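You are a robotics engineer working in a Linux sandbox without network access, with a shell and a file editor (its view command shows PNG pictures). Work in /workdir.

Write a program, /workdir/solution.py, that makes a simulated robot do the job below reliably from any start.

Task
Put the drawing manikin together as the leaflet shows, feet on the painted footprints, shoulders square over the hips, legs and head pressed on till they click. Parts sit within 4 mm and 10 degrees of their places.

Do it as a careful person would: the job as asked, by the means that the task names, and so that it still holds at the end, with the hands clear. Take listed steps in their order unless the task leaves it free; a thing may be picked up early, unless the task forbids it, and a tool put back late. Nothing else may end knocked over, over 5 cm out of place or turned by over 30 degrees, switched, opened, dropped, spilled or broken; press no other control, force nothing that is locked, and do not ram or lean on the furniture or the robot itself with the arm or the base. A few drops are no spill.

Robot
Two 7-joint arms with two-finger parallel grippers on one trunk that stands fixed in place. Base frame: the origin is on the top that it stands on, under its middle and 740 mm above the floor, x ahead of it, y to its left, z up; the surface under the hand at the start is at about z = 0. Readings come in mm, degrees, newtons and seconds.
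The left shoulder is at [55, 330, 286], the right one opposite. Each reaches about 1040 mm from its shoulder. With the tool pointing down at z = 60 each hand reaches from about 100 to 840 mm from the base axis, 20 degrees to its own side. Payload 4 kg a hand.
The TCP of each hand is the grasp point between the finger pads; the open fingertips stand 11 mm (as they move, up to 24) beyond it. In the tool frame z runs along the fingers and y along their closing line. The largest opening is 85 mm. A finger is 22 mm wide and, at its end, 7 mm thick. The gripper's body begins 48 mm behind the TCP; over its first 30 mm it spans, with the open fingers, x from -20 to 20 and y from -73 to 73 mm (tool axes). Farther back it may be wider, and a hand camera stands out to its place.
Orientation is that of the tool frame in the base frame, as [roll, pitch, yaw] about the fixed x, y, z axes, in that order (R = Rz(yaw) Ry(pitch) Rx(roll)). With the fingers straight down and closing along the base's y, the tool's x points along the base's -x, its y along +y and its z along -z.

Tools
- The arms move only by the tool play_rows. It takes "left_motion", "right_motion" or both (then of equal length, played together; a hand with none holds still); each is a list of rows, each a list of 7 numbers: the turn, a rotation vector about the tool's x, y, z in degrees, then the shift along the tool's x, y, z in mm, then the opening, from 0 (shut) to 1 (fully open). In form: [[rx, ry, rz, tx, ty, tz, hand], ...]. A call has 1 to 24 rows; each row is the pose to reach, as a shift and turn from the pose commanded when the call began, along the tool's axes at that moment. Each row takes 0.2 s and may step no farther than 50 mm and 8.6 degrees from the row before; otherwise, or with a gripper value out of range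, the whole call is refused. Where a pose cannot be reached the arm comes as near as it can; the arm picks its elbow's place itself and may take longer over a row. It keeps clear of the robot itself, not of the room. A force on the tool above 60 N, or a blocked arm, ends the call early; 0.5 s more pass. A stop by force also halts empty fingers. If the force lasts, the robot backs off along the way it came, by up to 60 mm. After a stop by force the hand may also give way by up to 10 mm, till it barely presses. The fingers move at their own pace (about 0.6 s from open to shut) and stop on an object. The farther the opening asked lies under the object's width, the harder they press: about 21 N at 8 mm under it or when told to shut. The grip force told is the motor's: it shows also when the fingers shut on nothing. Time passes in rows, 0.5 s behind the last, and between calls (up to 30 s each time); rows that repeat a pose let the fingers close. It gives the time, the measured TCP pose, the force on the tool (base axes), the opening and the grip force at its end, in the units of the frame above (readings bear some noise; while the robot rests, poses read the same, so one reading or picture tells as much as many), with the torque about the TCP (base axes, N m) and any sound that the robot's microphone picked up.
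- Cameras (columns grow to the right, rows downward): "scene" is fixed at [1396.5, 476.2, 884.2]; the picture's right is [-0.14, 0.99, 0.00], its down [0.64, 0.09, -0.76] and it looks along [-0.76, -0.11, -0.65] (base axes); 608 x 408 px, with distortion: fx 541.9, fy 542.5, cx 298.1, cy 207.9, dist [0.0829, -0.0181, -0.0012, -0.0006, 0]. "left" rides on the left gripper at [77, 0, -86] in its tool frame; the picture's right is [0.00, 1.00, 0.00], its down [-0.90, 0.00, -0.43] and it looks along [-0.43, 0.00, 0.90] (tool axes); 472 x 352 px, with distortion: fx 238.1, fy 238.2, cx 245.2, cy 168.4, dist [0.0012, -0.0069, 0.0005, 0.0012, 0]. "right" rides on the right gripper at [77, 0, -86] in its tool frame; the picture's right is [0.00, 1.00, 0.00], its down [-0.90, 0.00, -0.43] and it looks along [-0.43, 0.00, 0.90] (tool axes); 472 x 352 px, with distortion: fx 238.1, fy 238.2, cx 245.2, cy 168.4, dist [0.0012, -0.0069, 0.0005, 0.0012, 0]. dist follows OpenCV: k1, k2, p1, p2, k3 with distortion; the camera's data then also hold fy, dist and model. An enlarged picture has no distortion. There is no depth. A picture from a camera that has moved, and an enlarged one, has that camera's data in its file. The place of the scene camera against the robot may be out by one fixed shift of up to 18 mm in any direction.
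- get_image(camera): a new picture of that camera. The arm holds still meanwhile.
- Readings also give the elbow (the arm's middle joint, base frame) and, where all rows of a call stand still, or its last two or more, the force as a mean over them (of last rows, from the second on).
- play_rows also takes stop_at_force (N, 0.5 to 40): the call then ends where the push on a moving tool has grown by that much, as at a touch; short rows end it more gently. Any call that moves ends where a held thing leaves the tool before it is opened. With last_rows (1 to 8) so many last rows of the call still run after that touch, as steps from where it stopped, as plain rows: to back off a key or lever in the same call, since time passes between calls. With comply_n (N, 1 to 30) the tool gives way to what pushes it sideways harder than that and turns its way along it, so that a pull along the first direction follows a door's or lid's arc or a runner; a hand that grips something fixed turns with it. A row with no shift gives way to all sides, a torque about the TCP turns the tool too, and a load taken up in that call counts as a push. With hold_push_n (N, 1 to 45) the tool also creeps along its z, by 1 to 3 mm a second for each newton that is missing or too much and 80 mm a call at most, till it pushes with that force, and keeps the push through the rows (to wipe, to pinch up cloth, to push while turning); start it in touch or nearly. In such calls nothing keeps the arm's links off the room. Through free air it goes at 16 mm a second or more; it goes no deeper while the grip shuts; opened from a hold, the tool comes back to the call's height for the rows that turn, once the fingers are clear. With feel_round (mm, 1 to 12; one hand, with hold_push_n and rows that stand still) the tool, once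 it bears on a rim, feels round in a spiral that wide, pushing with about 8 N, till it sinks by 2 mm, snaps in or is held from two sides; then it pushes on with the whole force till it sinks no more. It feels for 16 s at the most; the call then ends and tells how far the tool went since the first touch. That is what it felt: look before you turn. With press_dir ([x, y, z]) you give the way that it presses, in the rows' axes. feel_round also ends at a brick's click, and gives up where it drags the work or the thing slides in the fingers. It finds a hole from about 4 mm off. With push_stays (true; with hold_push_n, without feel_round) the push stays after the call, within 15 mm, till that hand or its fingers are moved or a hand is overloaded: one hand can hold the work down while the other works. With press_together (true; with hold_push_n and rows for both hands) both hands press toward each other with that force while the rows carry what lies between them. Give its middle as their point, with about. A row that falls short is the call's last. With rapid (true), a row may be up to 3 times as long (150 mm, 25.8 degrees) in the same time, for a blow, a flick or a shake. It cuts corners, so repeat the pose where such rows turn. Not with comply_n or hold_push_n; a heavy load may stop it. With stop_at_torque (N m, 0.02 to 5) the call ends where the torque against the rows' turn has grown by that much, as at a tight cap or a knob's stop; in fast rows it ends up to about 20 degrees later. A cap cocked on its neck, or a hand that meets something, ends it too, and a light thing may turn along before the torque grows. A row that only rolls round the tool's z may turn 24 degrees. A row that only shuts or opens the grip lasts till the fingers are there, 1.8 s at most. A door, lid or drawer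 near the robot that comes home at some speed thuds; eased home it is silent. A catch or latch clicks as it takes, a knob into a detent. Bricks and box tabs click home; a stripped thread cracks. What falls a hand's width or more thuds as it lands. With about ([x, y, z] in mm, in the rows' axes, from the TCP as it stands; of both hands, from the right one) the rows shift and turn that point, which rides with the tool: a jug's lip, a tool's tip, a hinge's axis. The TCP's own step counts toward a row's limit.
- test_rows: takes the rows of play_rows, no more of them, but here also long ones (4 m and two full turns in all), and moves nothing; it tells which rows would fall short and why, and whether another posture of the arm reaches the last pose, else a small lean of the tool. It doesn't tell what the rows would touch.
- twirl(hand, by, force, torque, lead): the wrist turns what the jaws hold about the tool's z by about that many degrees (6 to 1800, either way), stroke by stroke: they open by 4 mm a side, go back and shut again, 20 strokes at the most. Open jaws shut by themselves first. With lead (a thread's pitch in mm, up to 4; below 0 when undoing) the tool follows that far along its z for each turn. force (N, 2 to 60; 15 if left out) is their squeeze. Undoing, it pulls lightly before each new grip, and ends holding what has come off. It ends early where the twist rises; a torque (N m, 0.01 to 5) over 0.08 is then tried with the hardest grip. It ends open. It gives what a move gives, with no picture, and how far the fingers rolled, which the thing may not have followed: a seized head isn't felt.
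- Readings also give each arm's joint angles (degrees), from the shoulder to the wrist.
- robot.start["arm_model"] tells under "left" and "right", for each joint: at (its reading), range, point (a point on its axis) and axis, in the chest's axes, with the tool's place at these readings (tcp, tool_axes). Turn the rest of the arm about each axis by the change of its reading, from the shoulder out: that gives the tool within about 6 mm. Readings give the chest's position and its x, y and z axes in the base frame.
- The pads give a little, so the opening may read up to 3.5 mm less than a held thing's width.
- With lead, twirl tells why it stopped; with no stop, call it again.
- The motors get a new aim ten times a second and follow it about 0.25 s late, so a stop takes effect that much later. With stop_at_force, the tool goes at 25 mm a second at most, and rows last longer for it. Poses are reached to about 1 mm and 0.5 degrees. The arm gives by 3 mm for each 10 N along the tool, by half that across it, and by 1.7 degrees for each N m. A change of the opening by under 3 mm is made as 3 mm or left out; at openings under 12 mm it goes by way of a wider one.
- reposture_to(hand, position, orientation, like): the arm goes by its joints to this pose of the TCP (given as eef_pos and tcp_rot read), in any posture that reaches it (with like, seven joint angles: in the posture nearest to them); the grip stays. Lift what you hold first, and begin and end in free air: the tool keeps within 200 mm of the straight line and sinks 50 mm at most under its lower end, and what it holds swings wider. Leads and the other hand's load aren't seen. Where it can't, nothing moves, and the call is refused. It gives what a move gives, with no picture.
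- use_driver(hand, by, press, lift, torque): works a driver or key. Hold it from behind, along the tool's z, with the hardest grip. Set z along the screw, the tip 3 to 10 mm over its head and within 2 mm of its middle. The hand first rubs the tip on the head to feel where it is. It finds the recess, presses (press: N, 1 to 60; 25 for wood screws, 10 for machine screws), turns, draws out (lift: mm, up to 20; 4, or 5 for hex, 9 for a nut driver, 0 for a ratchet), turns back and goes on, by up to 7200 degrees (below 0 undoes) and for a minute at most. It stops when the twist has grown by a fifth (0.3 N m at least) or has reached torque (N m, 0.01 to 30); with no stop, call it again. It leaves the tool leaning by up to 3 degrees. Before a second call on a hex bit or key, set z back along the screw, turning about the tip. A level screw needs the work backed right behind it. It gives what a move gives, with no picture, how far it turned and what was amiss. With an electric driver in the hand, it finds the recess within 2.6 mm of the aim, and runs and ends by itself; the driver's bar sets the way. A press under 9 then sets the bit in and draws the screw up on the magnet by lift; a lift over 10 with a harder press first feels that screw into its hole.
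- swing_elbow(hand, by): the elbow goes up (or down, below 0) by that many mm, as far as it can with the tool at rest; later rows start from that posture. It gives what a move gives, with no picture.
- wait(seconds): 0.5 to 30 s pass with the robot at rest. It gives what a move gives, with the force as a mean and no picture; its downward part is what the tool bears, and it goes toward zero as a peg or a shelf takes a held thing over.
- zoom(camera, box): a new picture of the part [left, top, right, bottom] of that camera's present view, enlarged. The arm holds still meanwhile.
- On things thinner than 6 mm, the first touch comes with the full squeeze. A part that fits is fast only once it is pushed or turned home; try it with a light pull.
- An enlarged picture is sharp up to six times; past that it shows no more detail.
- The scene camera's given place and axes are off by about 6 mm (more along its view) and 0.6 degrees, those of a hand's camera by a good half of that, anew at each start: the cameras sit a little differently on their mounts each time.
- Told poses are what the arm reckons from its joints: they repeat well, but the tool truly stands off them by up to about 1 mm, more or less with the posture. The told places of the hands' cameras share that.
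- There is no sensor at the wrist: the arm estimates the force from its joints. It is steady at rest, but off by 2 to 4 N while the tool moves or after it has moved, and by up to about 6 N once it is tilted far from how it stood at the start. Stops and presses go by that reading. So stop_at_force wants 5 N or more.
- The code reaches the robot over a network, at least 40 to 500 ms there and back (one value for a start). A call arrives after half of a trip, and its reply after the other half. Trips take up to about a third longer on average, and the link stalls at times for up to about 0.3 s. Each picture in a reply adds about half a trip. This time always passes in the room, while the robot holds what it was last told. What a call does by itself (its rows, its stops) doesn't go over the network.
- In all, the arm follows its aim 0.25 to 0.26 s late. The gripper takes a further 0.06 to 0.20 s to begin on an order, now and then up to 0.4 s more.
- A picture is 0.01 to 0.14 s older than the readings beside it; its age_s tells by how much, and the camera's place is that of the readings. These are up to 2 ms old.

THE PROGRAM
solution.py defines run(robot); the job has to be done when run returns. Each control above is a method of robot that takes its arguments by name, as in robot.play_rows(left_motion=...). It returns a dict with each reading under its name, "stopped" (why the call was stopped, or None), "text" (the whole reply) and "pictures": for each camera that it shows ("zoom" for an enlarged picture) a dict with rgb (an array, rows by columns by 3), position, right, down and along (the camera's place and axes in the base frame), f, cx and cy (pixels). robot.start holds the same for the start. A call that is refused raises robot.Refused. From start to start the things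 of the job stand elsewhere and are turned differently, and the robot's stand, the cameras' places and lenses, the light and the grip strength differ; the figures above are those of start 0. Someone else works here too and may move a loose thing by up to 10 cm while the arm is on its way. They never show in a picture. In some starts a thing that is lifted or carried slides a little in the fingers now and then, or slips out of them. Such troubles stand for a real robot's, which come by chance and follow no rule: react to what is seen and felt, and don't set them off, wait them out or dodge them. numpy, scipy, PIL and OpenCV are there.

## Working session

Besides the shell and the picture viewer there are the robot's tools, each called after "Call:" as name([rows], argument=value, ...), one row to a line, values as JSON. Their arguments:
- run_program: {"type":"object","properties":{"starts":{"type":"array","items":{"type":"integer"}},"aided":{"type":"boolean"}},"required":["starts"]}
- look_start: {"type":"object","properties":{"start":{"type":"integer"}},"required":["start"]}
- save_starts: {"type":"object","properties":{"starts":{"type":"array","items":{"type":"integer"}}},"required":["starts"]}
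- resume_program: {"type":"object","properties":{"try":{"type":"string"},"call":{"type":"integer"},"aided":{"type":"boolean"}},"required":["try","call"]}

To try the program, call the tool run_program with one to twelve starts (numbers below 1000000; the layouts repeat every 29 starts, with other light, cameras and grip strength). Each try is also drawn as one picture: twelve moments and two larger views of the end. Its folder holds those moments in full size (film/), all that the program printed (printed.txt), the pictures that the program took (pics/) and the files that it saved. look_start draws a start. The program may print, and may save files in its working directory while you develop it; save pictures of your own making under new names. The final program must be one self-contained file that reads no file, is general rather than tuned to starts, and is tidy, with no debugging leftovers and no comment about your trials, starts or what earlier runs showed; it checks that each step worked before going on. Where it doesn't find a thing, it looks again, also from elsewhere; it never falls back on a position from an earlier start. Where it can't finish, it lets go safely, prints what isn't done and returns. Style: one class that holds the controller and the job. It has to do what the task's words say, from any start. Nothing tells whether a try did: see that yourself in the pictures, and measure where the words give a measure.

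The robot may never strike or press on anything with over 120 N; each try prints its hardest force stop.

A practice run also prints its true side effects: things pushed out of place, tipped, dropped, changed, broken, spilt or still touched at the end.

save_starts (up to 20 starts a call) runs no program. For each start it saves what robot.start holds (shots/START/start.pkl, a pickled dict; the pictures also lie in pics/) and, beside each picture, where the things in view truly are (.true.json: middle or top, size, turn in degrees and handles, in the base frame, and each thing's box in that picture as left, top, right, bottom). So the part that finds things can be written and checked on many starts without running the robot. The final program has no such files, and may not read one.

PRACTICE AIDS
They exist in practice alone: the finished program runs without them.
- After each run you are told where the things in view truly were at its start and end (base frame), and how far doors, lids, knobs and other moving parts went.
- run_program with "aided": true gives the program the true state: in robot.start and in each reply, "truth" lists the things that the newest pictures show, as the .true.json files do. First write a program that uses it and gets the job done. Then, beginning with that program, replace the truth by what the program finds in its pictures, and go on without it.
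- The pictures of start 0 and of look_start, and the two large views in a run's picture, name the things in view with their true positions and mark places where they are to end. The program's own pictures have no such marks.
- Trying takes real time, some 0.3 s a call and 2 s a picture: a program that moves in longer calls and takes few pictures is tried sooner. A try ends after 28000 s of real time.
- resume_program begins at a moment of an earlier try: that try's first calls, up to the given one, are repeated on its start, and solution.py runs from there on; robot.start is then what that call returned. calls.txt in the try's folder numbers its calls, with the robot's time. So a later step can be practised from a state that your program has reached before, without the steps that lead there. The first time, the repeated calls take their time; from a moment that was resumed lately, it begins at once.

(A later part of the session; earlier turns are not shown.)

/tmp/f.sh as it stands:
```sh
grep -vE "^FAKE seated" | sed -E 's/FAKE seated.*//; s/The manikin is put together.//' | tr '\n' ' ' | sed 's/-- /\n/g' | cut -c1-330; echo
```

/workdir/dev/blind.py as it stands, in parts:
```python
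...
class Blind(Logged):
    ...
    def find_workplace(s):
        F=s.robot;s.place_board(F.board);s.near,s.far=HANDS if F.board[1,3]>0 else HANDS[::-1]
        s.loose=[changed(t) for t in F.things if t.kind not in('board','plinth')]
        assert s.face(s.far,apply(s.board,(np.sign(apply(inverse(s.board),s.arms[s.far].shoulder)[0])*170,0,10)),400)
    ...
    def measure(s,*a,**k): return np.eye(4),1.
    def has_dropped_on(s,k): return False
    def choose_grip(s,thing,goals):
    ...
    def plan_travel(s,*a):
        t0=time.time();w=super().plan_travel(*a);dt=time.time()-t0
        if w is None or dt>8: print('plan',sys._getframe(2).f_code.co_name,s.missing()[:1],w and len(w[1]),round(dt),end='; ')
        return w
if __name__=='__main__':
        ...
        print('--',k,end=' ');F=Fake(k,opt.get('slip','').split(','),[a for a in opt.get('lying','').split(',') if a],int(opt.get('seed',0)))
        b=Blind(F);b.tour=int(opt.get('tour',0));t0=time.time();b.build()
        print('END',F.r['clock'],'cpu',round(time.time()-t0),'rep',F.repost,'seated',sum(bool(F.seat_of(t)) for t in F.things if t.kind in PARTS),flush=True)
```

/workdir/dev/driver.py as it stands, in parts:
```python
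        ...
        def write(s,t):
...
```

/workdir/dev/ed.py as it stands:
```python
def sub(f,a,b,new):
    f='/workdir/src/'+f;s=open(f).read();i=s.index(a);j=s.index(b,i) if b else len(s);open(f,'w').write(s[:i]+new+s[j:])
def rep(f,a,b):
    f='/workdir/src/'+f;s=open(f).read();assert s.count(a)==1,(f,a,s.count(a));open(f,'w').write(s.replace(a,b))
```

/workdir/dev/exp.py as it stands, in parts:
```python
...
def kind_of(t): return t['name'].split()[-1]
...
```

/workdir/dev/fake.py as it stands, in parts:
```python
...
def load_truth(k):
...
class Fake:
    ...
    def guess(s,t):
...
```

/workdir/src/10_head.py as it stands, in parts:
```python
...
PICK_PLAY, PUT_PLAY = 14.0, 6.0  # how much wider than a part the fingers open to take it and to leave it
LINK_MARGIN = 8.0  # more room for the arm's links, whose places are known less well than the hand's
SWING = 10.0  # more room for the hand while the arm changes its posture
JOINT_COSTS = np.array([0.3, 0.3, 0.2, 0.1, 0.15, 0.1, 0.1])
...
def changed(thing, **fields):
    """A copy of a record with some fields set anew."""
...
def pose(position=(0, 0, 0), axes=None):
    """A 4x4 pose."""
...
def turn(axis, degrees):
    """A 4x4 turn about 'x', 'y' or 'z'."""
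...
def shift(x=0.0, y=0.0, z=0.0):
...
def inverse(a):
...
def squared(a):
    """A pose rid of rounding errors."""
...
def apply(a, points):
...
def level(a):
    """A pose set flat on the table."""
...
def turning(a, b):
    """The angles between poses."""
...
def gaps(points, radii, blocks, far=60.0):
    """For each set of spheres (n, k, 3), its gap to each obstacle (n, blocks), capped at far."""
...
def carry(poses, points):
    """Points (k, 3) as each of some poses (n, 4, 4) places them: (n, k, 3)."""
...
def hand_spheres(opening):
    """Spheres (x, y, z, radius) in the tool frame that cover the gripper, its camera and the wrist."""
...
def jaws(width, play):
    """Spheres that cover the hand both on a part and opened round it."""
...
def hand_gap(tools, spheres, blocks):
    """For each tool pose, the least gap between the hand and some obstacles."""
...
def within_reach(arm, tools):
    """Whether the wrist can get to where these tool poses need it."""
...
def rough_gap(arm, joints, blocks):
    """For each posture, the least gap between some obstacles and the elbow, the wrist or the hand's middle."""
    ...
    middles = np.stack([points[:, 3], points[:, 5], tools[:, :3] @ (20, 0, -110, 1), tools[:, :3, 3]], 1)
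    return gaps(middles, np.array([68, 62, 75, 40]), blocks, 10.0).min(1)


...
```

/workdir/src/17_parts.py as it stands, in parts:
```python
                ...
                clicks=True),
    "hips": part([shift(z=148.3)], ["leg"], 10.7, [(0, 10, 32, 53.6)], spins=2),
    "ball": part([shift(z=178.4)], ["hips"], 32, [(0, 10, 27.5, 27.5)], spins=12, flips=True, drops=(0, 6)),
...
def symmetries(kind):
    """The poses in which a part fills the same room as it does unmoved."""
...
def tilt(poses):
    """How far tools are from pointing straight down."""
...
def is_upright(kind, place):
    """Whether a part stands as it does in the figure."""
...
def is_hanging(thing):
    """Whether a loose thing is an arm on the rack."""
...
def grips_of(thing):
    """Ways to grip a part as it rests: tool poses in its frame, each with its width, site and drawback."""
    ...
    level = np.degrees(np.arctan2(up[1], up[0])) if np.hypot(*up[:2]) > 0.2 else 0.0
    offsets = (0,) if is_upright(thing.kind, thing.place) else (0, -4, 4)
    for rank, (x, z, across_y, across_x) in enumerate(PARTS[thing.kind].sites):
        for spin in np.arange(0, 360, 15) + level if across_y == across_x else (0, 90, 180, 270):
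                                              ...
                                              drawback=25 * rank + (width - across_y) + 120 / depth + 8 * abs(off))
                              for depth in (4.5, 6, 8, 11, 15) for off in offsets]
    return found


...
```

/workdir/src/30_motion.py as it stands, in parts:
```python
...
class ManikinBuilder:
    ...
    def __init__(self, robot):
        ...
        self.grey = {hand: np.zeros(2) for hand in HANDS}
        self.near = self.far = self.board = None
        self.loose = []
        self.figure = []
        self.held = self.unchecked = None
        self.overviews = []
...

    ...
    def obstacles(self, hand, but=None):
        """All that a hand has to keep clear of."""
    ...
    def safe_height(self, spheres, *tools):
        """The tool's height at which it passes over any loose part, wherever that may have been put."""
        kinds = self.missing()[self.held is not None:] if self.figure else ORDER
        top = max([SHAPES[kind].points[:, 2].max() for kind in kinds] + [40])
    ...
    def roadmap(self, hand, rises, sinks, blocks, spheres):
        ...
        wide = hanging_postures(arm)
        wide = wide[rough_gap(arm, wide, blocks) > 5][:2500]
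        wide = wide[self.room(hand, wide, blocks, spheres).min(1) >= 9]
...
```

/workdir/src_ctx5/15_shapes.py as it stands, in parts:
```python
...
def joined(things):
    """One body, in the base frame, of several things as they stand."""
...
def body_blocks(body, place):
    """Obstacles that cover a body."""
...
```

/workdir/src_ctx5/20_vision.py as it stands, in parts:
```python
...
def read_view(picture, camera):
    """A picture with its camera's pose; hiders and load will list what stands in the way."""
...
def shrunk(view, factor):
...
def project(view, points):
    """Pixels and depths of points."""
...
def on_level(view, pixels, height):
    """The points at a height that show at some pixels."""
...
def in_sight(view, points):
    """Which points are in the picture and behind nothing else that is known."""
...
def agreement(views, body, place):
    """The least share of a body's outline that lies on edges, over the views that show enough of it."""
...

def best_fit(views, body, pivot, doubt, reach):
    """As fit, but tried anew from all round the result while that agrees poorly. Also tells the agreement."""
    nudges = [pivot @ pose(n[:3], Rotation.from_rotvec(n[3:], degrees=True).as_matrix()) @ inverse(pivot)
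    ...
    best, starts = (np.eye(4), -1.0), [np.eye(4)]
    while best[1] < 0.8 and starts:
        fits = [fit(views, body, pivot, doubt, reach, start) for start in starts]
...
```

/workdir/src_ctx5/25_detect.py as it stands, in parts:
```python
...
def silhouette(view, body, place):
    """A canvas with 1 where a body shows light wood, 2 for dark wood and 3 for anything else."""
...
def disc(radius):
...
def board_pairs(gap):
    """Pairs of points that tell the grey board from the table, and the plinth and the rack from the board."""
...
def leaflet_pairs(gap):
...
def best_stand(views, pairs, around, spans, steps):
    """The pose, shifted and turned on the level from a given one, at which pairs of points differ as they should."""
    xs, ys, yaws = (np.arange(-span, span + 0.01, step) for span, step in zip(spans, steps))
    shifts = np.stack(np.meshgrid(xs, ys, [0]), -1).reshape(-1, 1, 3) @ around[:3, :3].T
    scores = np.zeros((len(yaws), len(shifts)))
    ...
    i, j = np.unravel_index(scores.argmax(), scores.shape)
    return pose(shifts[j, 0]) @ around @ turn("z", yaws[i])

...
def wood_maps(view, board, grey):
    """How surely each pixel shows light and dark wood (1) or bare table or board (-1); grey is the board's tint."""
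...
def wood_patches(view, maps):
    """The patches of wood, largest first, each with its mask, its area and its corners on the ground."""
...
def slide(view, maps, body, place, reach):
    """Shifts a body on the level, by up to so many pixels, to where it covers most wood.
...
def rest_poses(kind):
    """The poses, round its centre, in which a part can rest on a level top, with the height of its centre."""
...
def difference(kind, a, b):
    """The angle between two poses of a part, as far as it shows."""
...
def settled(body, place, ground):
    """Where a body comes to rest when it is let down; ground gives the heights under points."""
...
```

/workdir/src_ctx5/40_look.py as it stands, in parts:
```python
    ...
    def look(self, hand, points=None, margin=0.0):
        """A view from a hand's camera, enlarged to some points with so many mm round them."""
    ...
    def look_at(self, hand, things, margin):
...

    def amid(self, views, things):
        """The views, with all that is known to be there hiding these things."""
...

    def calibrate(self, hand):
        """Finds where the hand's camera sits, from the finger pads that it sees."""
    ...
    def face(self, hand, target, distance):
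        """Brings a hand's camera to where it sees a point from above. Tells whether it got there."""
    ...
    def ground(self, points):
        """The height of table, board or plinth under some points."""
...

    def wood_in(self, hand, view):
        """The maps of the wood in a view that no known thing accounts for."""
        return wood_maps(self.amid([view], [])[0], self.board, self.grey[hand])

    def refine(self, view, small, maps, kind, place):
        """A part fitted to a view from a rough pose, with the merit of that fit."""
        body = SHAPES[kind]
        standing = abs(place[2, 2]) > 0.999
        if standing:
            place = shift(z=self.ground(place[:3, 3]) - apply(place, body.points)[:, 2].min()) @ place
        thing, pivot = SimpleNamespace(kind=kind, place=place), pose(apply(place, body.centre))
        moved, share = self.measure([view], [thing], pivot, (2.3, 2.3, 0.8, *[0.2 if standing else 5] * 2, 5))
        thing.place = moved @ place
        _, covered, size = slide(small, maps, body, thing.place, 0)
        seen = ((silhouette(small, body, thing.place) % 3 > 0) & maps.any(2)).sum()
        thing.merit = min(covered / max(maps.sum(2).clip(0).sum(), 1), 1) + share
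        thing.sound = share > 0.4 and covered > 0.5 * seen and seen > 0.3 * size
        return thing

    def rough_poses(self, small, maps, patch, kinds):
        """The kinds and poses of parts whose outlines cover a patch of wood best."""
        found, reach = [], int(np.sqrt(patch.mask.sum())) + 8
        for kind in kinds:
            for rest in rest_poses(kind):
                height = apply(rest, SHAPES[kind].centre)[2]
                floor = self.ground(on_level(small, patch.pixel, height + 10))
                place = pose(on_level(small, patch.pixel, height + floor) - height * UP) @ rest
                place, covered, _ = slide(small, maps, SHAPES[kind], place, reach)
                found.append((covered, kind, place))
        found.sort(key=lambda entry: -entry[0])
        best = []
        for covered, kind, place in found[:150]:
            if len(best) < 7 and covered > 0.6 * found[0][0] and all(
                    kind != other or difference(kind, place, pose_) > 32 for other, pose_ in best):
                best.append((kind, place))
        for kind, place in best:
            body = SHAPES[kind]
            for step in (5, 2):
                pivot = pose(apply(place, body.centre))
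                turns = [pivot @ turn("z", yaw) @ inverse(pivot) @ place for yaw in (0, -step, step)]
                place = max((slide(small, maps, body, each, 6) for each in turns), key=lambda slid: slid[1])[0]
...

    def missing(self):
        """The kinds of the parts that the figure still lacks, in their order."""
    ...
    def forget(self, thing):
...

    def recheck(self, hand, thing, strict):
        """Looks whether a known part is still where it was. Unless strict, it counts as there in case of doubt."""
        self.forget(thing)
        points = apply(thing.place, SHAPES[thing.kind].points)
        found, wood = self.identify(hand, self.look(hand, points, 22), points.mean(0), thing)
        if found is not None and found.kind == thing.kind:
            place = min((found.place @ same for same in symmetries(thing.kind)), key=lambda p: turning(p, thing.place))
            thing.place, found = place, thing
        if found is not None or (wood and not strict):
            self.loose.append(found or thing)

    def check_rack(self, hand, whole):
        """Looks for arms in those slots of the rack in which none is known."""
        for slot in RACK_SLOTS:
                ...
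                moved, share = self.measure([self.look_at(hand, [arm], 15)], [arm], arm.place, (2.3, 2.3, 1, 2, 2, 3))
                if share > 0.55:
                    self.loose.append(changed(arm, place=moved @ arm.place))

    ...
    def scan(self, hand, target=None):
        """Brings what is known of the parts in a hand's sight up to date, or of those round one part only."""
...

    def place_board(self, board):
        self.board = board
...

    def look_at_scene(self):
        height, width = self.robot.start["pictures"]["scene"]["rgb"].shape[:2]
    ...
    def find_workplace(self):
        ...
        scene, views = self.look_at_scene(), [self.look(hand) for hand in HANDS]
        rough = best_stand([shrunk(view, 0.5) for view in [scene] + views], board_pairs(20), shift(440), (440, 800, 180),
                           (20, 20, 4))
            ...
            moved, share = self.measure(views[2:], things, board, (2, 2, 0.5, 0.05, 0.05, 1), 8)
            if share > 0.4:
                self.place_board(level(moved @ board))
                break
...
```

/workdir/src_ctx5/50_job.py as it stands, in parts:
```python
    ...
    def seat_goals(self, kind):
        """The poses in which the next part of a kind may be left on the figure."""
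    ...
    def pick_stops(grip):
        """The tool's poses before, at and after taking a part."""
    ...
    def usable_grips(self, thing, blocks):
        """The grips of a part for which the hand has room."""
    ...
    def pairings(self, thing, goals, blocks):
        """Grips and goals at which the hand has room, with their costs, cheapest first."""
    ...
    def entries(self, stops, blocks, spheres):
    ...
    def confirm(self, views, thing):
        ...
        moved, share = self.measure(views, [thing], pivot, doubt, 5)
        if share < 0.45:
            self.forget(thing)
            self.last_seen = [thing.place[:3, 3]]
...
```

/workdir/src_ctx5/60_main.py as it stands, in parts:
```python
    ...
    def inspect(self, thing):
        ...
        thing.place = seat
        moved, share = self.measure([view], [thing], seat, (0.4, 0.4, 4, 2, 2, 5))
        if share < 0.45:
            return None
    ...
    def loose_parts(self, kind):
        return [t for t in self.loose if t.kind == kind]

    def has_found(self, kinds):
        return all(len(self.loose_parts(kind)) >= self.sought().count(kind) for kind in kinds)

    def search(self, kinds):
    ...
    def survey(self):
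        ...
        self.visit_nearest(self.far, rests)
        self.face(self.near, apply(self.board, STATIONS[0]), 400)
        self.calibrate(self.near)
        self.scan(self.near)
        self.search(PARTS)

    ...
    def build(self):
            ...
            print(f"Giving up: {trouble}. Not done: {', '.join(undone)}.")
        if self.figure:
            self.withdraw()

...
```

View /tmp/a.png

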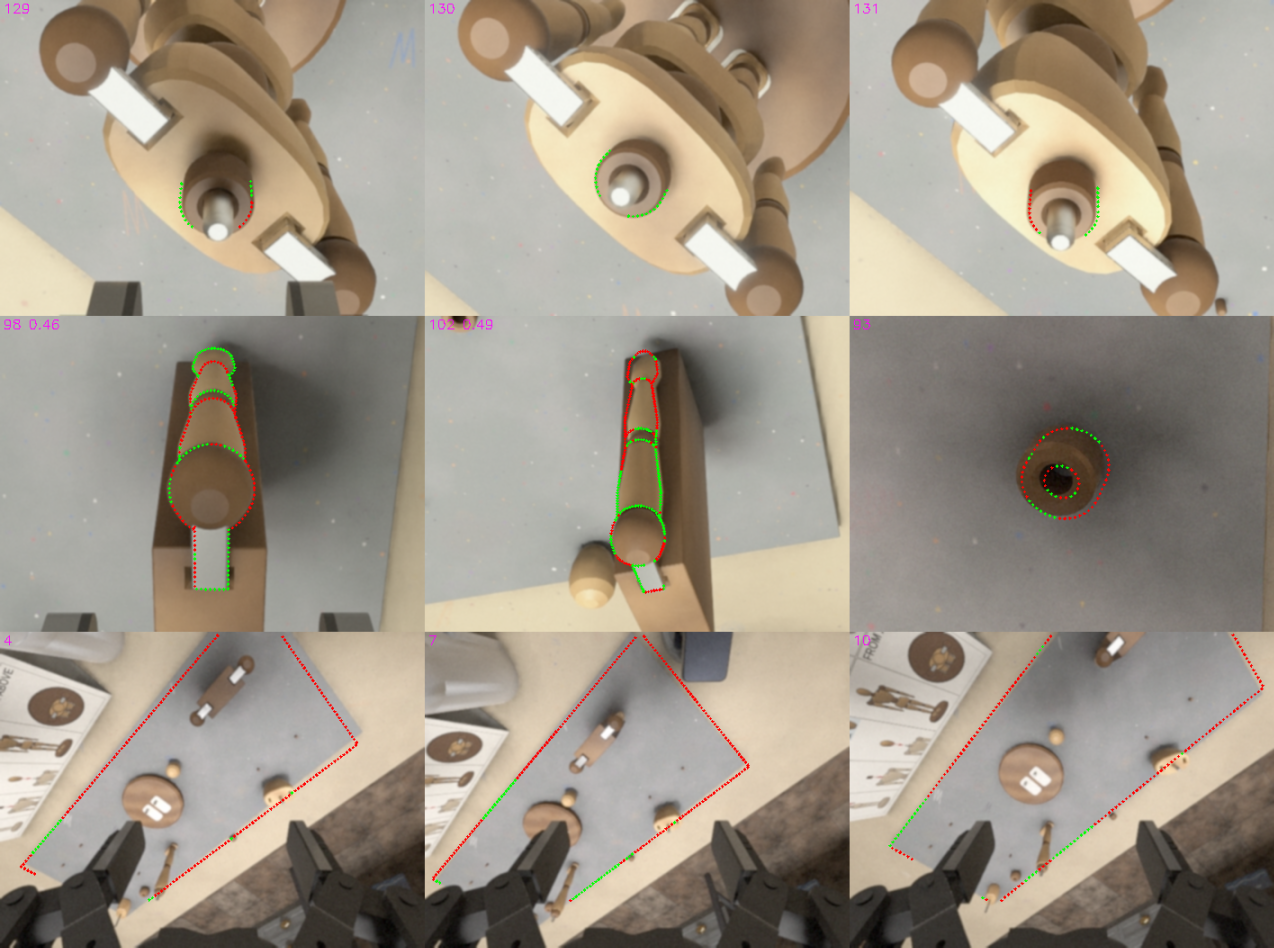

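```bash
cd /workdir/dev; python3 - <<'EOF'
from ed import *
L='40_look.py';D='25_detect.py';J='50_job.py';N='60_main.py';V='20_vision.py'
rep(D,'''    """The pose, shifted and turned on the level from a given one, at which pairs of points differ as they should."""''',
'''    """The pose, shifted and turned on the level from a given one, at which pairs of points differ as they should.

    Also tells the share of all pairs that do so there."""''')
rep(D,"    return pose(shifts[j, 0]) @ around @ turn(\"z\", yaws[i])","    return pose(shifts[j, 0]) @ around @ turn(\"z\", yaws[i]), scores[i, j] / len(pairs)")
rep(V,'''def best_fit(views, body, pivot, doubt, reach):
    """As fit, but tried anew from all round the result while that agrees poorly. Also tells the agreement."""''','''def best_fit(views, body, pivot, doubt, reach, enough):
    """As fit, but tried anew from all round the result till the agreement, which it also tells, is enough."""''')
rep(V,"while best[1] < 0.8 and starts:","while best[1] < enough and starts:")
sub(L,"    def amid","    def calibrate",'''    def amid(self, views, things, grow=1.5):
        """The views, with all else that is known to be there, grown by so much, hiding these things."""
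        others = [(SHAPES[t.kind], t.place, 6.0 if t.kind == "leaflet" else grow) for t in self.loose + self.figure
                  if t.kind != "stud" and not any(t is s for s in things)]
        carried = any(t is self.held for t in things)
        return [changed(view, hiders=view.hiders + others + ([] if carried else view.load)) for view in views]

    def measure(self, views, things, pivot, doubt, reach=4.0, enough=0.8, grow=1.5):
        """The motion that brings things from where they are thought to be to where the views show them.

        Also tells the share of their outline that agrees with the views then."""
        return best_fit(self.amid(views, things, grow), joined(things), pivot, doubt, reach, enough)

''')
sub(L,"    def wood_in","    def missing",'''    def wood_in(self, hand, view):
        """The maps of the wood in a view that no known thing accounts for."""
        fixtures = [(SHAPES[t.kind], t.place, 3.0) for t in self.figure + self.loose if t.kind in ("plinth", "rack")]
        view = self.amid([changed(view, hiders=view.hiders + fixtures)], [])[0]
        return wood_maps(view, self.board, self.grey[hand])

    def refine(self, view, small, maps, guess, enough=0.0):
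        """A part fitted to a view from a guess, with the merit of that fit; most parts are to be found upright."""
        body, place = SHAPES[guess.kind], guess.place
        standing = abs(place[2, 2]) > 0.999
        if standing:
            place = shift(z=self.ground(place[:3, 3]) - apply(place, body.points)[:, 2].min()) @ place
        thing, pivot = SimpleNamespace(kind=guess.kind, place=place), pose(apply(place, body.centre))
        doubt = (2.3, 2.3, 0.8, *[0.2 if standing else 5] * 2, 5)
        moved, thing.share = self.measure([view], [thing], pivot, doubt, enough=enough)
        thing.place = moved @ place
        _, covered, size = slide(small, maps, body, thing.place, 0)
        seen = ((silhouette(small, body, thing.place) % 3 > 0) & maps.any(2)).sum()
        thing.upright = thing.kind == "stud" or is_upright(thing.kind, thing.place)
        thing.merit = min(covered / max(maps.sum(2).clip(0).sum(), 1), 1) + thing.share + 0.1 * thing.upright
        thing.sound = thing.share > 0.75 or (thing.share > 0.4 and covered > 0.5 * seen and seen > 0.3 * size)
        return thing

    def likely_poses(self, kind, spot):
        """The ways in which a part may rest at a spot, each with its centre over the origin."""
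        poses, body = list(rest_poses(kind)), SHAPES[kind]
        local = apply(inverse(self.board), spot)[:2]
        beyond = np.abs(local) - (380, 150)
        if abs(beyond.max()) < 30 and kind not in ("leg", "arm"):
            outward = self.board[:3, :2] @ (np.sign(local) * (beyond == beyond.max()))
            for angle in (18, 34):
                lean = pose(axes=Rotation.from_rotvec(angle * np.cross(UP, outward), degrees=True).as_matrix())
                leaning = [lean @ rest for rest in rest_poses(kind) if is_upright(kind, rest)]
                poses += [shift(*-apply(p, body.centre)[:2], -apply(p, body.points)[:, 2].min()) @ p for p in leaning]
        return poses

    def guesses(self, small, maps, patch):
        """The kinds and poses of the missing parts whose outlines cover a patch of wood best."""
        found, reach = [], int(np.sqrt(patch.mask.sum())) + 8
        for kind in [kind for kind in PARTS if kind in self.sought()]:
            for rest in self.likely_poses(kind, patch.middle):
                height = apply(rest, SHAPES[kind].centre)[2]
                floor = self.ground(on_level(small, patch.pixel, height + 10))
                place = pose(on_level(small, patch.pixel, height + floor) - height * UP) @ rest
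                place, covered, _ = slide(small, maps, SHAPES[kind], place, reach)
                found.append((covered * (1.1 if is_upright(kind, place) else 1), kind, place))
        found.sort(key=lambda entry: -entry[0])
        best = []
        for covered, kind, place in found[:150]:
            if len(best) < 9 and covered > 0.6 * found[0][0] and all(
                    kind != other or difference(kind, place, pose_) > (17 if kind != "leg" else 32) for other, pose_ in best):
                best.append((kind, place))
        for kind, place in best:
            body = SHAPES[kind]
            for step in (5, 2):
                pivot = pose(apply(place, body.centre))
                turns = [pivot @ turn("z", yaw) @ inverse(pivot) @ place for yaw in (0, -step, step)]
                place = max((slide(small, maps, body, each, 6) for each in turns), key=lambda slid: slid[1])[0]
            yield SimpleNamespace(kind=kind, place=self.let_down(small, body, place))
            if np.ptp(self.ground(apply(place, body.points))) > 0 and kind in ("leg", "arm"):
                yield SimpleNamespace(kind=kind, place=settled(body, place, self.ground))

    def let_down(self, view, body, place):
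        """A body's pose, moved along the line of sight till it touches the ground."""
        for _ in range(3):
            points, centre = apply(place, body.points), apply(place, body.centre)
            height = centre[2] - 0.9 * (points[:, 2] - self.ground(points)).min()
            place = pose(on_level(view, project(view, centre)[0], height) - centre) @ place
        return place

    def identify(self, hand, view, spot, presumed=None):
        """What a view shows at a spot, where some known part may be presumed.

        Tells the part, or None, and whether there is any wood at all."""
        small = shrunk(view, min(1.2 * project(view, spot)[1] / view.f, 1.0))
        maps, pixel = self.wood_in(hand, small), project(small, spot)[0]
        patch = min(wood_patches(small, maps), default=None,
                    key=lambda patch: cdist([pixel[::-1]], np.argwhere(patch.mask)).min())
        guesses = [presumed] if presumed else []
        if patch is not None:
            maps = np.where(cv2.dilate(patch.mask.astype(np.uint8), disc(3))[..., None], maps, np.minimum(maps, 0))
            if patch.area < 90:
                guesses.append(SimpleNamespace(kind="stud", place=pose(on_level(small, patch.pixel, 15) - 5 * UP)))
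        found = [self.refine(view, small, maps, guess, 0.7) for guess in guesses]
        if patch is not None and patch.area > 60 and not any(t.upright and t.merit > 1.62 for t in found):
            found += [self.refine(view, small, maps, guess) for guess in self.guesses(small, maps, patch)]
            found.sort(key=lambda thing: -thing.merit)
            found += [self.refine(view, small, maps, thing, 0.75) for thing in found[:2]]
        return max((thing for thing in found if thing.sound), key=lambda thing: thing.merit, default=None), patch is not None

''')
rep(L,"                if share > 0.55:\n","                if share > 0.4:\n")
sub(L,"    def place_board","    def look_at_scene",'''    def fixtures(self):
        """The things that go with the board."""
        return self.figure + [t for t in self.loose if t.kind == "rack" or is_hanging(t)]

    def place_board(self, board):
        for thing in self.fixtures():
            thing.place = board @ inverse(self.board) @ thing.place
        self.board = board

    def locate_board(self, hand):
        """Sets the board's place right from a hand's camera. Tells whether the board shows there."""
        whole = self.look(hand)
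        board, share = best_stand([whole], board_pairs(8), self.board, (50, 50, 7), (5, 5, 1))
        if share < 0.2:
            return False
        self.place_board(board)
        views = [whole] + [self.look_at(hand, [t], 20) for t in self.fixtures()
                           if t.kind not in PARTS and in_sight(whole, joined([t]).points).mean() > 0.5]
        things = [SimpleNamespace(kind="board", place=board)] + self.fixtures()
        moved, _ = self.measure(views, things, board, (3, 3, 0.5, 0.05, 0.05, 1), 8, 0.0)
        self.place_board(level(moved @ board))
        return True

''')
sub(L,"        rough = best_stand([shrunk",None,'''        rough, _ = best_stand([shrunk(view, 0.5) for view in [scene] + views], board_pairs(20), shift(440),
                              (440, 800, 180), (20, 20, 4))
        rough, _ = best_stand([scene], board_pairs(8), rough, (40, 40, 6), (5, 5, 1))
        self.place_board(rough)
        self.near, self.far = sorted(HANDS, key=lambda hand: np.linalg.norm(self.arms[hand].shoulder - rough[:3, 3]))
        end = np.sign(apply(inverse(rough), self.arms[self.far].shoulder)[0])
        for x in (170, 260, 80):
            if self.face(self.far, apply(rough, (end * x, 0, 10)), 400):
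                self.calibrate(self.far)
                if self.locate_board(self.far):
                    scene.camera = self.board @ inverse(rough) @ scene.camera
                    self.overviews = [scene] + views
                    return
        raise RuntimeError("the work board is not to be seen")

    def find_leaflet(self):
        """Finds the leaflet behind the board in all the wide views taken so far."""
        place, _ = best_stand(self.overviews, leaflet_pairs(10), self.board @ shift(y=230), (300, 70, 21), (10, 10, 3))
        place, _ = best_stand(self.overviews, leaflet_pairs(5), place, (12, 12, 3), (3, 3, 1))
        self.loose = [t for t in self.loose if t.kind != "leaflet"] + [SimpleNamespace(kind="leaflet", place=place)]
''')
rep('30_motion.py','''        self.near = self.far = self.board = None
        self.loose = []
        self.figure = []
''','''        self.near = self.far = None
        self.board = np.eye(4)
        self.figure = [SimpleNamespace(kind="plinth", place=PLINTH_ON_BOARD, seat=np.eye(4))]
        self.loose = [SimpleNamespace(kind="rack", place=RACK_ON_BOARD)]
        self.loose += [SimpleNamespace(kind="arm", place=slot) for slot in RACK_SLOTS]
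''')
rep('30_motion.py',"kinds = self.missing()[self.held is not None:] if self.figure else ORDER","kinds = self.missing()[self.held is not None:]")
rep(J,'''        if share < 0.45:
            self.forget(thing)''','''        if share < (0.3 if is_hanging(thing) else 0.42):
            self.forget(thing)''')
rep(N,"(0.4, 0.4, 4, 2, 2, 5))\n        if share < 0.45:","(0.4, 0.4, 4, 2, 2, 5), grow=0.3)\n        if share < 0.4:")
rep(N,'''        self.face(self.near, apply(self.board, STATIONS[0]), 400)
        self.calibrate(self.near)
        self.scan(self.near)
''','''        if not any(self.face(self.near, spot, 400) for spot in apply(self.board, STATIONS)):
            raise RuntimeError("the arm finds no way to the board")
        self.calibrate(self.near)
        self.locate_board(self.near)
        self.scan(self.near)
''')
rep(N,"        if self.figure:\n            self.withdraw()","        if self.overviews:\n            self.withdraw()")
EOF
cat > bench.py <<'EOF'
"""re-run logged identify calls against the layout's truth"""
from state import *
def truth_of(k):
    T={}
    for kk in (k%29,k%29+58,k):
        if os.path.exists(f'/workdir/shots/{kk}'):
            for t in load_truth(kk):
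                if kind_of(t) in PARTS: T[(t['name'],tuple(np.round(np.array(t['centre'])/25)))]=t
    return list(T.values())
def view_of(p):
    v=read_view(p,squared(p['tool'][p['hand']]@p['mount']));v.hiders=[(f(p['width'][h]),p['tool'][h],1.5) for h in HANDS for f in(finger_pads,finger_links)];return v
class B(ManikinBuilder):
    def __init__(s,p):
        s.board=p['board'];s.grey={p['hand']:p['grey']};s.held=None;s.miss=p['missing']
        s.loose,s.figure=([SimpleNamespace(kind=a,place=P) for a,P,w in p['things'] if w==x] for x in('loose','figure'))
    def sought(s): return s.miss
if __name__=='__main__':
  fresh='fresh' in sys.argv;tot=bad=0;T0=time.time()
  for run in sorted(glob.glob('/workdir/runs/'+sys.argv[1])):
    k=int(run.split('start')[1]);T=truth_of(k)
    for n,p in enumerate(pickle.load(open(run+'/log.pkl','rb'))):
        if 'spot' not in p or (p['presumed'] and not fresh and 'all' not in sys.argv): continue
        b=B(p);pre=[SimpleNamespace(kind=a,place=P) for a,P in p['presumed'] if not fresh]
        t,_=b.identify(p['hand'],view_of(p),p['spot'],*pre);tot+=1
        if t is None or t.kind=='stud':
            u=min(T,key=lambda u:np.linalg.norm((u['centre']-p['spot'])[:2]));d=np.linalg.norm((u['centre']-p['spot'])[:2])
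            if d<30 and all(a!=kind_of(u) or np.linalg.norm(P[:2,3]-u['centre'][:2])>40 for a,P,w in p['things']): print(k,n,'MISSED',kind_of(u),round(d));bad+=1
            continue
        P=SHAPES[t.kind].points;c=apply(t.place,(P.min(0)+P.max(0))/2);u=min(T,key=lambda u:np.linalg.norm(u['centre']-c));tl=np.degrees(np.arccos(t.place[2,2].clip(-1,1)));tu=u['tilt']
        if PARTS[t.kind].flips: tl,tu=min(tl,180-tl),min(tu,180-tu)
        d=np.linalg.norm(u['centre']-c)
        if kind_of(u)!=t.kind or d>9 or abs(tl-tu)>10: bad+=1;print(k,n,'got',t.kind,round(tl),round(t.merit,2),round(t.share,2),'true',kind_of(u),round(tu),'d',round(d),flush=True)
  print('bad',bad,'of',tot,'mean s',round((time.time()-T0)/tot,1))
EOF
export OMP_NUM_THREADS=1; timeout 570 python3 bench.py '013*'; cat /tmp/blind_all | bash /tmp/f.sh
```

```text
107 8 got head 80 1.14 0.45 true leg 0 d 57
107 10 got neck 0 1.85 0.94 true arm 3 d 83
107 18 got leg 0 1.78 0.8 true leg 0 d 16
19 10 got hips 0 2.05 1.0 true hips 0 d 12
19 12 got leg 0 1.77 0.8 true leg 0 d 16
76 13 got leg 0 1.78 0.79 true leg 0 d 10
89 28 got head 81 1.18 0.53 true leg 89 d 58
89 33 got ball 89 1.67 0.82 true arm 3 d 98
98 29 got ball 54 1.29 0.88 true head 0 d 52
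bad 9 of 86 mean s 2.5

1  grip neck None; grip neck None; Trying again: the hand has no room to take the neck. grip neck None; grip neck None; Trying again: the hand has no room to take the neck. grip neck None; grip neck None; Trying again: the hand has no room to take the neck. grip neck None; grip neck None; Trying again: the hand has no room to ta
4  grip leg (95, 15);  grip arm (97, 3);  grip neck None; grip neck None; Trying again: the hand has no room to take the neck. grip neck None; grip neck None; Trying again: the hand has no room to take the neck. grip neck None; grip neck None; Trying again: the hand has no room to take the neck. grip neck None; grip neck None; T
2 grip leg None;  grip leg None; plan stand_off ['leg'] None 4; Trying again: the arm finds no way there. grip leg None; plan stand_off ['leg'] None 4; Trying again: the arm finds no way there. grip leg None; plan stand_off ['leg'] None 4; Trying again: the arm finds no way there. grip leg None; plan stand_off ['leg'] None 4; Tr
5  grip arm (104, 3); plan stand_off ['arm'] None 4; Trying again: the arm finds no way there. plan stand_off ['arm'] None 4; Trying again: the arm finds no way there. plan stand_off ['arm'] None 4; Trying again: the arm finds no way there. plan stand_off ['arm'] None 4; Trying again: the arm finds no way there. plan stand_off [
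```

```bash
cd /workdir/dev; pkill -f blind.py; export OMP_NUM_THREADS=1; python3 - <<'EOF'
from ed import *
L='40_look.py';N='60_main.py'
sub(L,"    def recheck","    def check_rack",'''    def recheck(self, hand, thing, strict):
        """Looks whether a known part is still where it was. Unless strict, a poor view doesn't overrule a good one."""
        self.forget(thing)
        points = apply(thing.place, SHAPES[thing.kind].points)
        found, wood = self.identify(hand, self.look(hand, points, 22), points.mean(0), thing)
        if wood and not strict and (found is None or found.merit < min(thing.merit, SURE)):
            found = thing
        elif found is not None and found.kind == thing.kind:
            place = min((found.place @ same for same in symmetries(thing.kind)), key=lambda p: turning(p, thing.place))
            thing.place, thing.merit, found = place, found.merit, thing
        self.loose += [found] if found else []

''')
rep(L,"self.loose.append(changed(arm, place=moved @ arm.place))","self.loose.append(changed(arm, place=moved @ arm.place, merit=2))")
rep('30_motion.py','SimpleNamespace(kind="arm", place=slot) for','SimpleNamespace(kind="arm", place=slot, merit=2) for')
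rep(N,'''        return [t for t in self.loose if t.kind == kind]

    def has_found(self, kinds):
        return all(len(self.loose_parts(kind)) >= self.sought().count(kind) for kind in kinds)
''','''        """The loose parts of a kind; doubtful ones only where there are no others."""
        things = [t for t in self.loose if t.kind == kind]
        return [t for t in things if t.merit > SURE] or things

    def has_found(self, kinds):
        """Whether all loose parts of some kinds have been seen beyond doubt."""
        found = [t.kind for t in self.loose if t.kind in kinds and t.merit > SURE]
        return all(found.count(kind) >= self.sought().count(kind) for kind in kinds)
''')
rep('10_head.py',"SWING = 10.0 ","SURE = 1.45  # the merit from which a part counts as recognised\nSWING = 10.0 ")
s=open('blind.py').read()
s=s.replace("changed(t) for t in","changed(t,merit=2) for t in").replace("    def has_dropped_on","""    def locate_board(s,h): return True
    def step(s):
        if len(s.failed_aims)>=int(os.environ.get('NF',3)): raise KeyError
        super().step()
    def has_dropped_on""").replace("t0=time.time();b.build()","t0=time.time()\n        try: b.build()\n        except KeyError: pickle.dump((F,{a:c for a,c in vars(b).items()}),open(f'/tmp/stuck{k}.pkl','wb'));print('STUCK',b.missing()[0],end=' ')")
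s=s.replace("F=s.robot;s.place_board(F.board);","F=s.robot;s.place_board(F.board);s.overviews=[0];")
s+='''
def stuck(k):
    F,d=pickle.load(open(f'/tmp/stuck{k}.pkl','rb'));b=Blind(F);vars(b).update(d);b.robot=F;b.failed_aims=[]
    for t in b.figure[1:]: t.seat=min(PARTS[t.kind].seats,key=lambda s:np.abs(s-t.seat).sum())
    return b,F
'''
open('blind.py','w').write(s)
EOF
(timeout 570 python3 blind.py "[1,4,2,5,6,7,8,9,10,11,12,13]" > /tmp/o1 2>&1) & (timeout 570 python3 blind.py "range(14,29)" > /tmp/o2 2>&1); wait; cat /tmp/o1 /tmp/o2 | sed 's/Trying again://' | bash /tmp/f.sh | cut -c1-250
```

```text
1  grip neck None; grip neck None;  the hand has no room to take the neck. grip neck None; grip neck None;  the hand has no room to take the neck. grip neck None; grip neck None;  the hand has no room to take the neck. STUCK neck END 242.0 cpu 35 rep
4  grip leg (95, 15);  grip arm (97, 3);  grip neck None; grip neck None;  the hand has no room to take the neck. grip neck None; grip neck None;  the hand has no room to take the neck. grip neck None; grip neck None;  the hand has no room to take th
2 grip leg None;  grip leg None; plan stand_off ['leg'] None 4;  the arm finds no way there. grip leg None; plan stand_off ['leg'] None 4;  the arm finds no way there. grip leg None; plan stand_off ['leg'] None 4;  the arm finds no way there. STUCK l
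5  grip arm (104, 3); plan stand_off ['arm'] None 4;  the arm finds no way there. plan stand_off ['arm'] None 4;  the arm finds no way there. plan stand_off ['arm'] None 4;  the arm finds no way there. STUCK arm END 136.3 cpu 25 rep 1 seated 5 
6  grip neck None; grip neck None;  the hand has no room to take the neck. grip neck None; grip neck None;  the hand has no room to take the neck. grip neck None; grip neck None;  the hand has no room to take the neck. STUCK neck END 195.9 cpu 21 rep
7 grip leg (113, 0); plan stand_off ['leg'] None 4;  the arm finds no way there. plan stand_off ['leg'] None 3;  the arm finds no way there. plan stand_off ['leg'] None 4;  the arm finds no way there. STUCK leg END 7.0 cpu 15 rep 0 seated 0 
8  grip hips (113, 0); plan stand_off ['hips'] None 5;  the arm finds no way there. plan stand_off ['hips'] None 5;  the arm finds no way there. plan stand_off ['hips'] None 5;  the arm finds no way there. STUCK hips END 57.0 cpu 23 rep 1 seated 2 
9  grip head (111, 30);   END 262.4 cpu 39 rep 9 seated 9 
10 grip leg None; grip leg None; grip leg None; FAKE set down leg [220.4 -78.4  10. ] [-0. -0.  1.] grip leg None;  grip leg None; grip leg None; FAKE set down leg [-57.6 -72.7  18.4] [-1. -0.  0.] grip leg None; grip leg None; FAKE set down leg [221
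11 grip leg None;  grip leg None; plan stand_off ['leg'] None 5;  the arm finds no way there. grip leg None; plan stand_off ['leg'] None 5;  the arm finds no way there. grip leg None; plan stand_off ['leg'] None 5;  the arm finds no way there. STUCK 
12 grip leg None;  grip leg None; grip leg None; FAKE set down leg [-121.7  -35.1   18.9] [ 0. -1.  0.] grip leg None; grip leg None; FAKE set down leg [ 221.6 -100.4   10. ] [ 0. -0.  1.] grip hips (151, 33);  grip arm (104, 3); plan stand_off ['arm
13 grip leg None;  grip leg None; plan stand_off ['leg'] None 5;  the arm finds no way there. grip leg None; plan stand_off ['leg'] None 5;  the arm finds no way there. grip leg None; plan stand_off ['leg'] None 5;  the arm finds no way there. STUCK 
14 grip leg (145, 15); plan stand_off ['leg'] None 5;  the arm finds no way there. plan stand_off ['leg'] None 4;  the arm finds no way there. plan stand_off ['leg'] None 5;  the arm finds no way there. STUCK leg END 17.7 cpu 19 rep 1 seated 0 
15  grip arm (118, 3); plan stand_off ['arm'] None 4;  the arm finds no way there. plan stand_off ['arm'] None 4;  the arm finds no way there. plan stand_off ['arm'] None 4;  the arm finds no way there. STUCK arm END 163.3 cpu 35 rep 5 seated 5 /tmp/
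16 grip leg None;  grip leg None; grip leg None; FAKE set down leg [-161.6  -39.6   10. ] [-0.  0.  1.]  END 272.8 cpu 36 rep 8 seated 9 
17 grip leg (98, 0); plan stand_off ['leg'] None 4;  the arm finds no way there. plan stand_off ['leg'] None 3;  the arm finds no way there. plan stand_off ['leg'] None 4;  the arm finds no way there. STUCK leg END 7.0 cpu 16 rep 0 seated 0 
18 grip leg (127, 0); plan stand_off ['leg'] None 4;  the arm finds no way there. plan stand_off ['leg'] None 4;  the arm finds no way there. plan stand_off ['leg'] None 4;  the arm finds no way there. STUCK leg END 13.4 cpu 15 rep 0 seated 0 
19  grip hips (99, 15);  grip head (155, 30);   END 284.1 cpu 41 rep 15 seated 9 
20 ADDED neck grip hips None; grip hips None;  the hand has no room to take the hips. grip hips None; grip hips None;  the hand has no room to take the hips. grip hips None; grip hips None;  the hand has no room to take the hips. STUCK hips END 63.0 
21  grip arm (109, 3); plan stand_off ['arm'] None 4;  the arm finds no way there. plan stand_off ['arm'] None 4;  the arm finds no way there. plan stand_off ['arm'] None 4;  the arm finds no way there. STUCK arm END 145.6 cpu 27 rep 2 seated 5 
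22 grip leg (111, 15);  grip arm (216, 3); plan stand_off ['arm'] None 4;  the arm finds no way there. plan stand_off ['arm'] None 4;  the arm finds no way there. plan stand_off ['arm'] None 4;  the arm finds no way there. STUCK arm END 139.4 cpu 33 
23 grip leg (170, 44);  grip arm (118, 3); plan stand_off ['arm'] None 4;  the arm finds no way there. plan stand_off ['arm'] None 4;  the arm finds no way there. plan stand_off ['arm'] None 4;  the arm finds no way there. STUCK arm END 165.2 cpu 36 
24 grip leg None;  grip leg None; grip leg None; FAKE set down leg [-181.1   58.8   10. ] [0. 0. 1.] grip hips (134, 30);  grip neck None; grip neck None;  the hand has no room to take the neck. grip neck None; grip neck None;  the hand has no room t
25 grip leg (239, 44); plan stand_off ['leg'] None 5;  the arm finds no way there. plan stand_off ['leg'] None 5;  the arm finds no way there. plan stand_off ['leg'] None 4;  the arm finds no way there. STUCK leg END 41.2 cpu 29 rep 1 seated 0 
26  grip arm (109, 3); plan stand_off ['arm'] None 4;  the arm finds no way there. plan stand_off ['arm'] None 4;  the arm finds no way there. plan stand_off ['arm'] None 4;  the arm finds no way there. STUCK arm END 161.5 cpu 43 rep 9 seated 5 
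27 grip leg (100, 0); plan stand_off ['leg'] None 4;  the arm finds no way there. plan stand_off ['leg'] None 4;  the arm finds no way there. plan stand_off ['leg'] None 4;  the arm finds no way there. STUCK leg END 20.3 cpu 17 rep 1 seated 0 
28 grip leg (121, 30);  grip hips (93, 15);  grip arm (224, 3); plan stand_off ['arm'] None 4;  the arm finds no way there. plan stand_off ['arm'] None 4;  the arm finds no way there. plan stand_off ['arm'] None 4;  the arm finds no way there. STUCK 
```

```bash
cd /workdir/dev; export OMP_NUM_THREADS=1; python3 - <<'EOF'
from ed import *
rep('10_head.py',"np.array([68, 62, 75, 40])","np.array([64, 60, 65, 35])")
rep('30_motion.py',"rough_gap(arm, wide, blocks) > 5]","rough_gap(arm, wide, blocks) > 0]")
EOF
cat > /tmp/p7.py <<'EOF'
import sys;sys.path.insert(0,'/workdir/dev')
from blind import *
for k in (1,4,6,24,20):
    b,F=stuck(k);h=b.near;B=inverse(b.board);t=b.loose_parts(b.missing()[0])[0];bl=b.obstacles(h,but=t)
    print(k,h,t.kind,(B@t.place)[:3,3],t.place[2,:3],'shoulder',apply(B,b.arms[h].shoulder),'grips',len(grips_of(t)),len(b.usable_grips(t,bl)),'rack',[(o.kind,(B@o.place)[:2,3]) for o in b.loose if np.linalg.norm((o.place-t.place)[:2,3])<150 and o is not t])
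    G=b.usable_grips(t,bl);ok=[g for g in G[::3] if len(b.entries(b.pick_stops(t.place@g.tool),bl,jaws(g.width,PICK_PLAY)))]
    print('  with entries',len(ok),sorted({round(float(tilt(t.place@g.tool))) for g in ok}),'pairings',sum(1 for _ in b.pairings(t,b.seat_goals(t.kind),bl)))
EOF
timeout 500 python3 /tmp/p7.py;  (timeout 300 python3 blind.py "[5,7,8]" > /tmp/o1 2>&1) & (timeout 300 python3 blind.py "[14,17,15]" > /tmp/o2 2>&1); wait; cat /tmp/o1 /tmp/o2 | sed 's/Trying again://' | bash /tmp/f.sh | cut -c1-150
```

```text
1 right neck [  42.6 -166.6    7.5] [0.4 0.9 0. ] shoulder [174.4 277.9 285.7] grips 810 0 rack []
  with entries 0 [] pairings 0
4 right neck [342.9 161.9   0. ] [0. 0. 1.] shoulder [174.4 277.8 285.8] grips 1080 0 rack [('rack', array([250.,  80.]))]
  with entries 0 [] pairings 0
6 right neck [103.9 128.   10. ] [0. 0. 1.] shoulder [274.4 278.3 285.6] grips 1080 0 rack [('head', array([207.2,  21.9]))]
  with entries 0 [] pairings 0
24 right neck [318.2 114.6  10. ] [0. 0. 1.] shoulder [274.3 278.5 285.7] grips 1080 0 rack [('rack', array([250.,  80.]))]
  with entries 0 [] pairings 0
20 right hips [-245.4 -173.2    0. ] [0. 0. 1.] shoulder [273.4 277.8 285.9] grips 180 0 rack [('neck', array([-150.,  -90.]))]
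  with entries 0 [] pairings 0

5  grip arm (104, 3);   END 280.4 cpu 44 rep 11 seated 9 
7 grip leg (113, 0);  grip arm (110, 3);   END 293.6 cpu 42 rep 15 seated 9 
8  grip hips (113, 0);  grip ball (136, 14);  grip arm (103, 3);  grip neck (238, 15);   END 284.1 cpu 46 rep 13 seated 9 
14 grip leg (145, 15);  grip arm (103, 3);   END 304.8 cpu 45 rep 14 seated 9 
17 grip leg (98, 0);  grip hips (131, 30);  grip arm (114, 3);   END 285.1 cpu 34 rep 12 seated 9 
15  grip arm (118, 3);   END 290.5 cpu 36 rep 12 seated 9 
```

```bash
cd /workdir/dev; export OMP_NUM_THREADS=1; cat > /tmp/p7.py <<'EOF'
import sys;sys.path.insert(0,'/workdir/dev')
from blind import *
for k in (1,4,6,24,20):
    b,F=stuck(k);h=b.near;B=inverse(b.board);t=b.loose_parts(b.missing()[0])[0];bl=b.obstacles(h,but=t)
    G=grips_of(t);P=np.array([t.place@g.tool for g in G]);sp=jaws(G[0].width,PICK_PLAY);R=within_reach(b.arms[h],P)
    g=gaps(carry(P,sp[:,:3]),sp[:,3],bl,5.);i=np.argsort(-g.min(1))[:2];print(k,'reach',R.sum(),'best',[(round(g[j].min(),1),int(g[j].argmin()),round(float(tilt(P[j]))),bool(R[j]),(B@bl[g[j].argmin()].place)[:3,3]) for j in i],(g.min(1)>1.2).sum(),(R&(g.min(1)>1.2)).sum())
    own=hand_gap(P,hand_spheres(G[0].width+PICK_PLAY),body_blocks(SHAPES[t.kind],t.place));print('  own',(own>1).sum(),((own>1)&R&(g.min(1)>1.2)).sum())
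EOF
timeout 500 python3 /tmp/p7.py
```

```text
1 reach 570 best [(np.float64(-1.1), 8, 15, True, array([0., 0., 5.])), (np.float64(-1.1), 8, 15, True, array([0., 0., 5.]))] 0 0
  own 810 0
4 reach 538 best [(np.float64(0.9), 8, 0, False, array([0., 0., 5.])), (np.float64(0.9), 8, 0, False, array([0., 0., 5.]))] 0 0
  own 1080 0
6 reach 596 best [(np.float64(1.5), 8, 0, False, array([0., 0., 5.])), (np.float64(1.5), 8, 0, False, array([0., 0., 5.]))] 24 0
  own 1080 0
24 reach 458 best [(np.float64(1.5), 8, 0, False, array([0., 0., 5.])), (np.float64(1.5), 8, 0, False, array([0., 0., 5.]))] 8 0
  own 1080 0
20 reach 102 best [(np.float64(1.0), 8, 0, True, array([0., 0., 5.])), (np.float64(1.0), 8, 0, True, array([0., 0., 5.]))] 0 0
  own 90 0
```

```bash
cd /workdir/dev; export OMP_NUM_THREADS=1; python3 - <<'EOF'
from ed import *
P='17_parts.py'
rep(P,"    offsets = (0,) if is_upright(thing.kind, thing.place) else (0, -4, 4)\n","    offsets = (0, -4, 4) if is_upright(thing.kind, thing.place) else (0, -4, 4, -7, 7)\n")
rep(P,"for depth in (4.5, 6, 8, 11, 15) for off in offsets]","for depth in (2.5, 4.5, 6, 8, 11, 15) if depth < z + 4 or z < 0 or not offsets[3:] == () for off in offsets]")
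rep(P," if depth < z + 4 or z < 0 or not offsets[3:] == ()","")
rep(P,"[(0, 10, 32, 53.6)]","[(0, 10, 32, 53.6), (0, 19, 30.5, 52)]")
EOF
(timeout 570 python3 blind.py "[1,4,6,2,10,11,12,13]" > /tmp/o1 2>&1) & (timeout 570 python3 blind.py "[20,24,23,25,18,21,22,26,27,28]" > /tmp/o2 2>&1); wait; cat /tmp/o1 /tmp/o2 | sed 's/Trying again://; s/grip leg None;//g' | bash /tmp/f.sh | cut -c1-300
```

```text
1 plan stand_off ['leg'] None 6;  the arm finds no way there. plan stand_off ['leg'] None 6;  the arm finds no way there. plan stand_off ['leg'] None 7;  the arm finds no way there. STUCK leg END 19.9 cpu 29 rep 3 seated 0 
4 plan visit_nearest ['leg'] None 5; plan visit_nearest ['leg'] None 5; grip leg (95, 0); plan stand_off ['leg'] None 3;  the arm finds no way there. plan stand_off ['leg'] None 3;  the arm finds no way there. plan stand_off ['leg'] None 4;  the arm finds no way there. STUCK leg END 38.0 cpu 32 rep 
6  grip neck (96, 15);   END 249.4 cpu 36 rep 7 seated 9 
2 grip leg (280, 60);  grip arm (100, 12);  grip neck None; grip neck None;  the hand has no room to take the neck. grip neck None; grip neck None;  the hand has no room to take the neck. grip neck None; grip neck None;  the hand has no room to take the neck. STUCK neck END 321.2 cpu 43 rep 29 seate
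10 grip leg (222, 45);    FAKE set down leg [-57.6 -72.7  18.4] [-1. -0.  0.] grip chest (241, 40);  grip arm (96, 3);  grip neck (98, 15);   END 334.7 cpu 59 rep 17 seated 9 
11    plan stand_off ['leg'] None 5;  the arm finds no way there.  plan stand_off ['leg'] None 5;  the arm finds no way there.  plan stand_off ['leg'] None 5;  the arm finds no way there. STUCK leg END 40.6 cpu 23 rep 0 seated 1 
12     FAKE set down leg [-121.7  -35.1   18.9] [ 0. -1.  0.]   FAKE set down leg [ 221.6 -100.4   10. ] [ 0. -0.  1.] grip hips (151, 33);  grip arm (104, 3);  grip head (209, 60); plan stand_off ['head'] None 7;  the arm finds no way there. plan stand_off ['head'] None 7;  the arm finds no way the
13     FAKE set down leg [ 81.3 -65.5  18.4] [-1.  0.  0.] grip hips (199, 15);  grip arm (104, 3);   END 402.1 cpu 79 rep 29 seated 9 
20 ADDED neck grip arm (106, 3);   END 285.3 cpu 48 rep 10 seated 9 /tmp/built_6325.py:964: UserWarning: Gimbal lock detected. Setting third angle to zero since it is not possible to uniquely determine all angles.   reply = getattr(self.robot, name)(**arguments) 
24     FAKE set down leg [-181.1   58.8   10. ] [0. 0. 1.] grip hips (134, 30);  grip neck (221, 45);   END 288.0 cpu 78 rep 10 seated 9 
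23 grip leg (170, 44);  grip arm (101, 12);  grip neck (121, 15);   END 265.2 cpu 47 rep 10 seated 9 
25 grip leg (239, 44);  grip arm (103, 3);  grip head (217, 60); plan stand_off ['head'] None 7;  the arm finds no way there.  the arm finds no way there.  the arm finds no way there. STUCK head END 360.5 cpu 120 rep 29 seated 8 
18 grip leg (127, 0);  grip arm (103, 3);   END 338.9 cpu 63 rep 22 seated 9 
21  grip arm (100, 12);  grip neck (93, 0);  grip head (100, 0);   END 284.1 cpu 48 rep 13 seated 9 
22 grip leg (111, 15);  grip arm (106, 12);   END 239.6 cpu 47 rep 7 seated 9 
26  grip arm (109, 3); plan stand_off ['arm'] None 4;  the arm finds no way there. plan close_on ['arm'] None 3;  the hand can't get at the arm. grip arm (105, 18); plan close_on ['arm'] None 3;  the hand can't get at the arm. plan stand_off ['arm'] None 5;  the arm finds no way there. STUCK arm END
```

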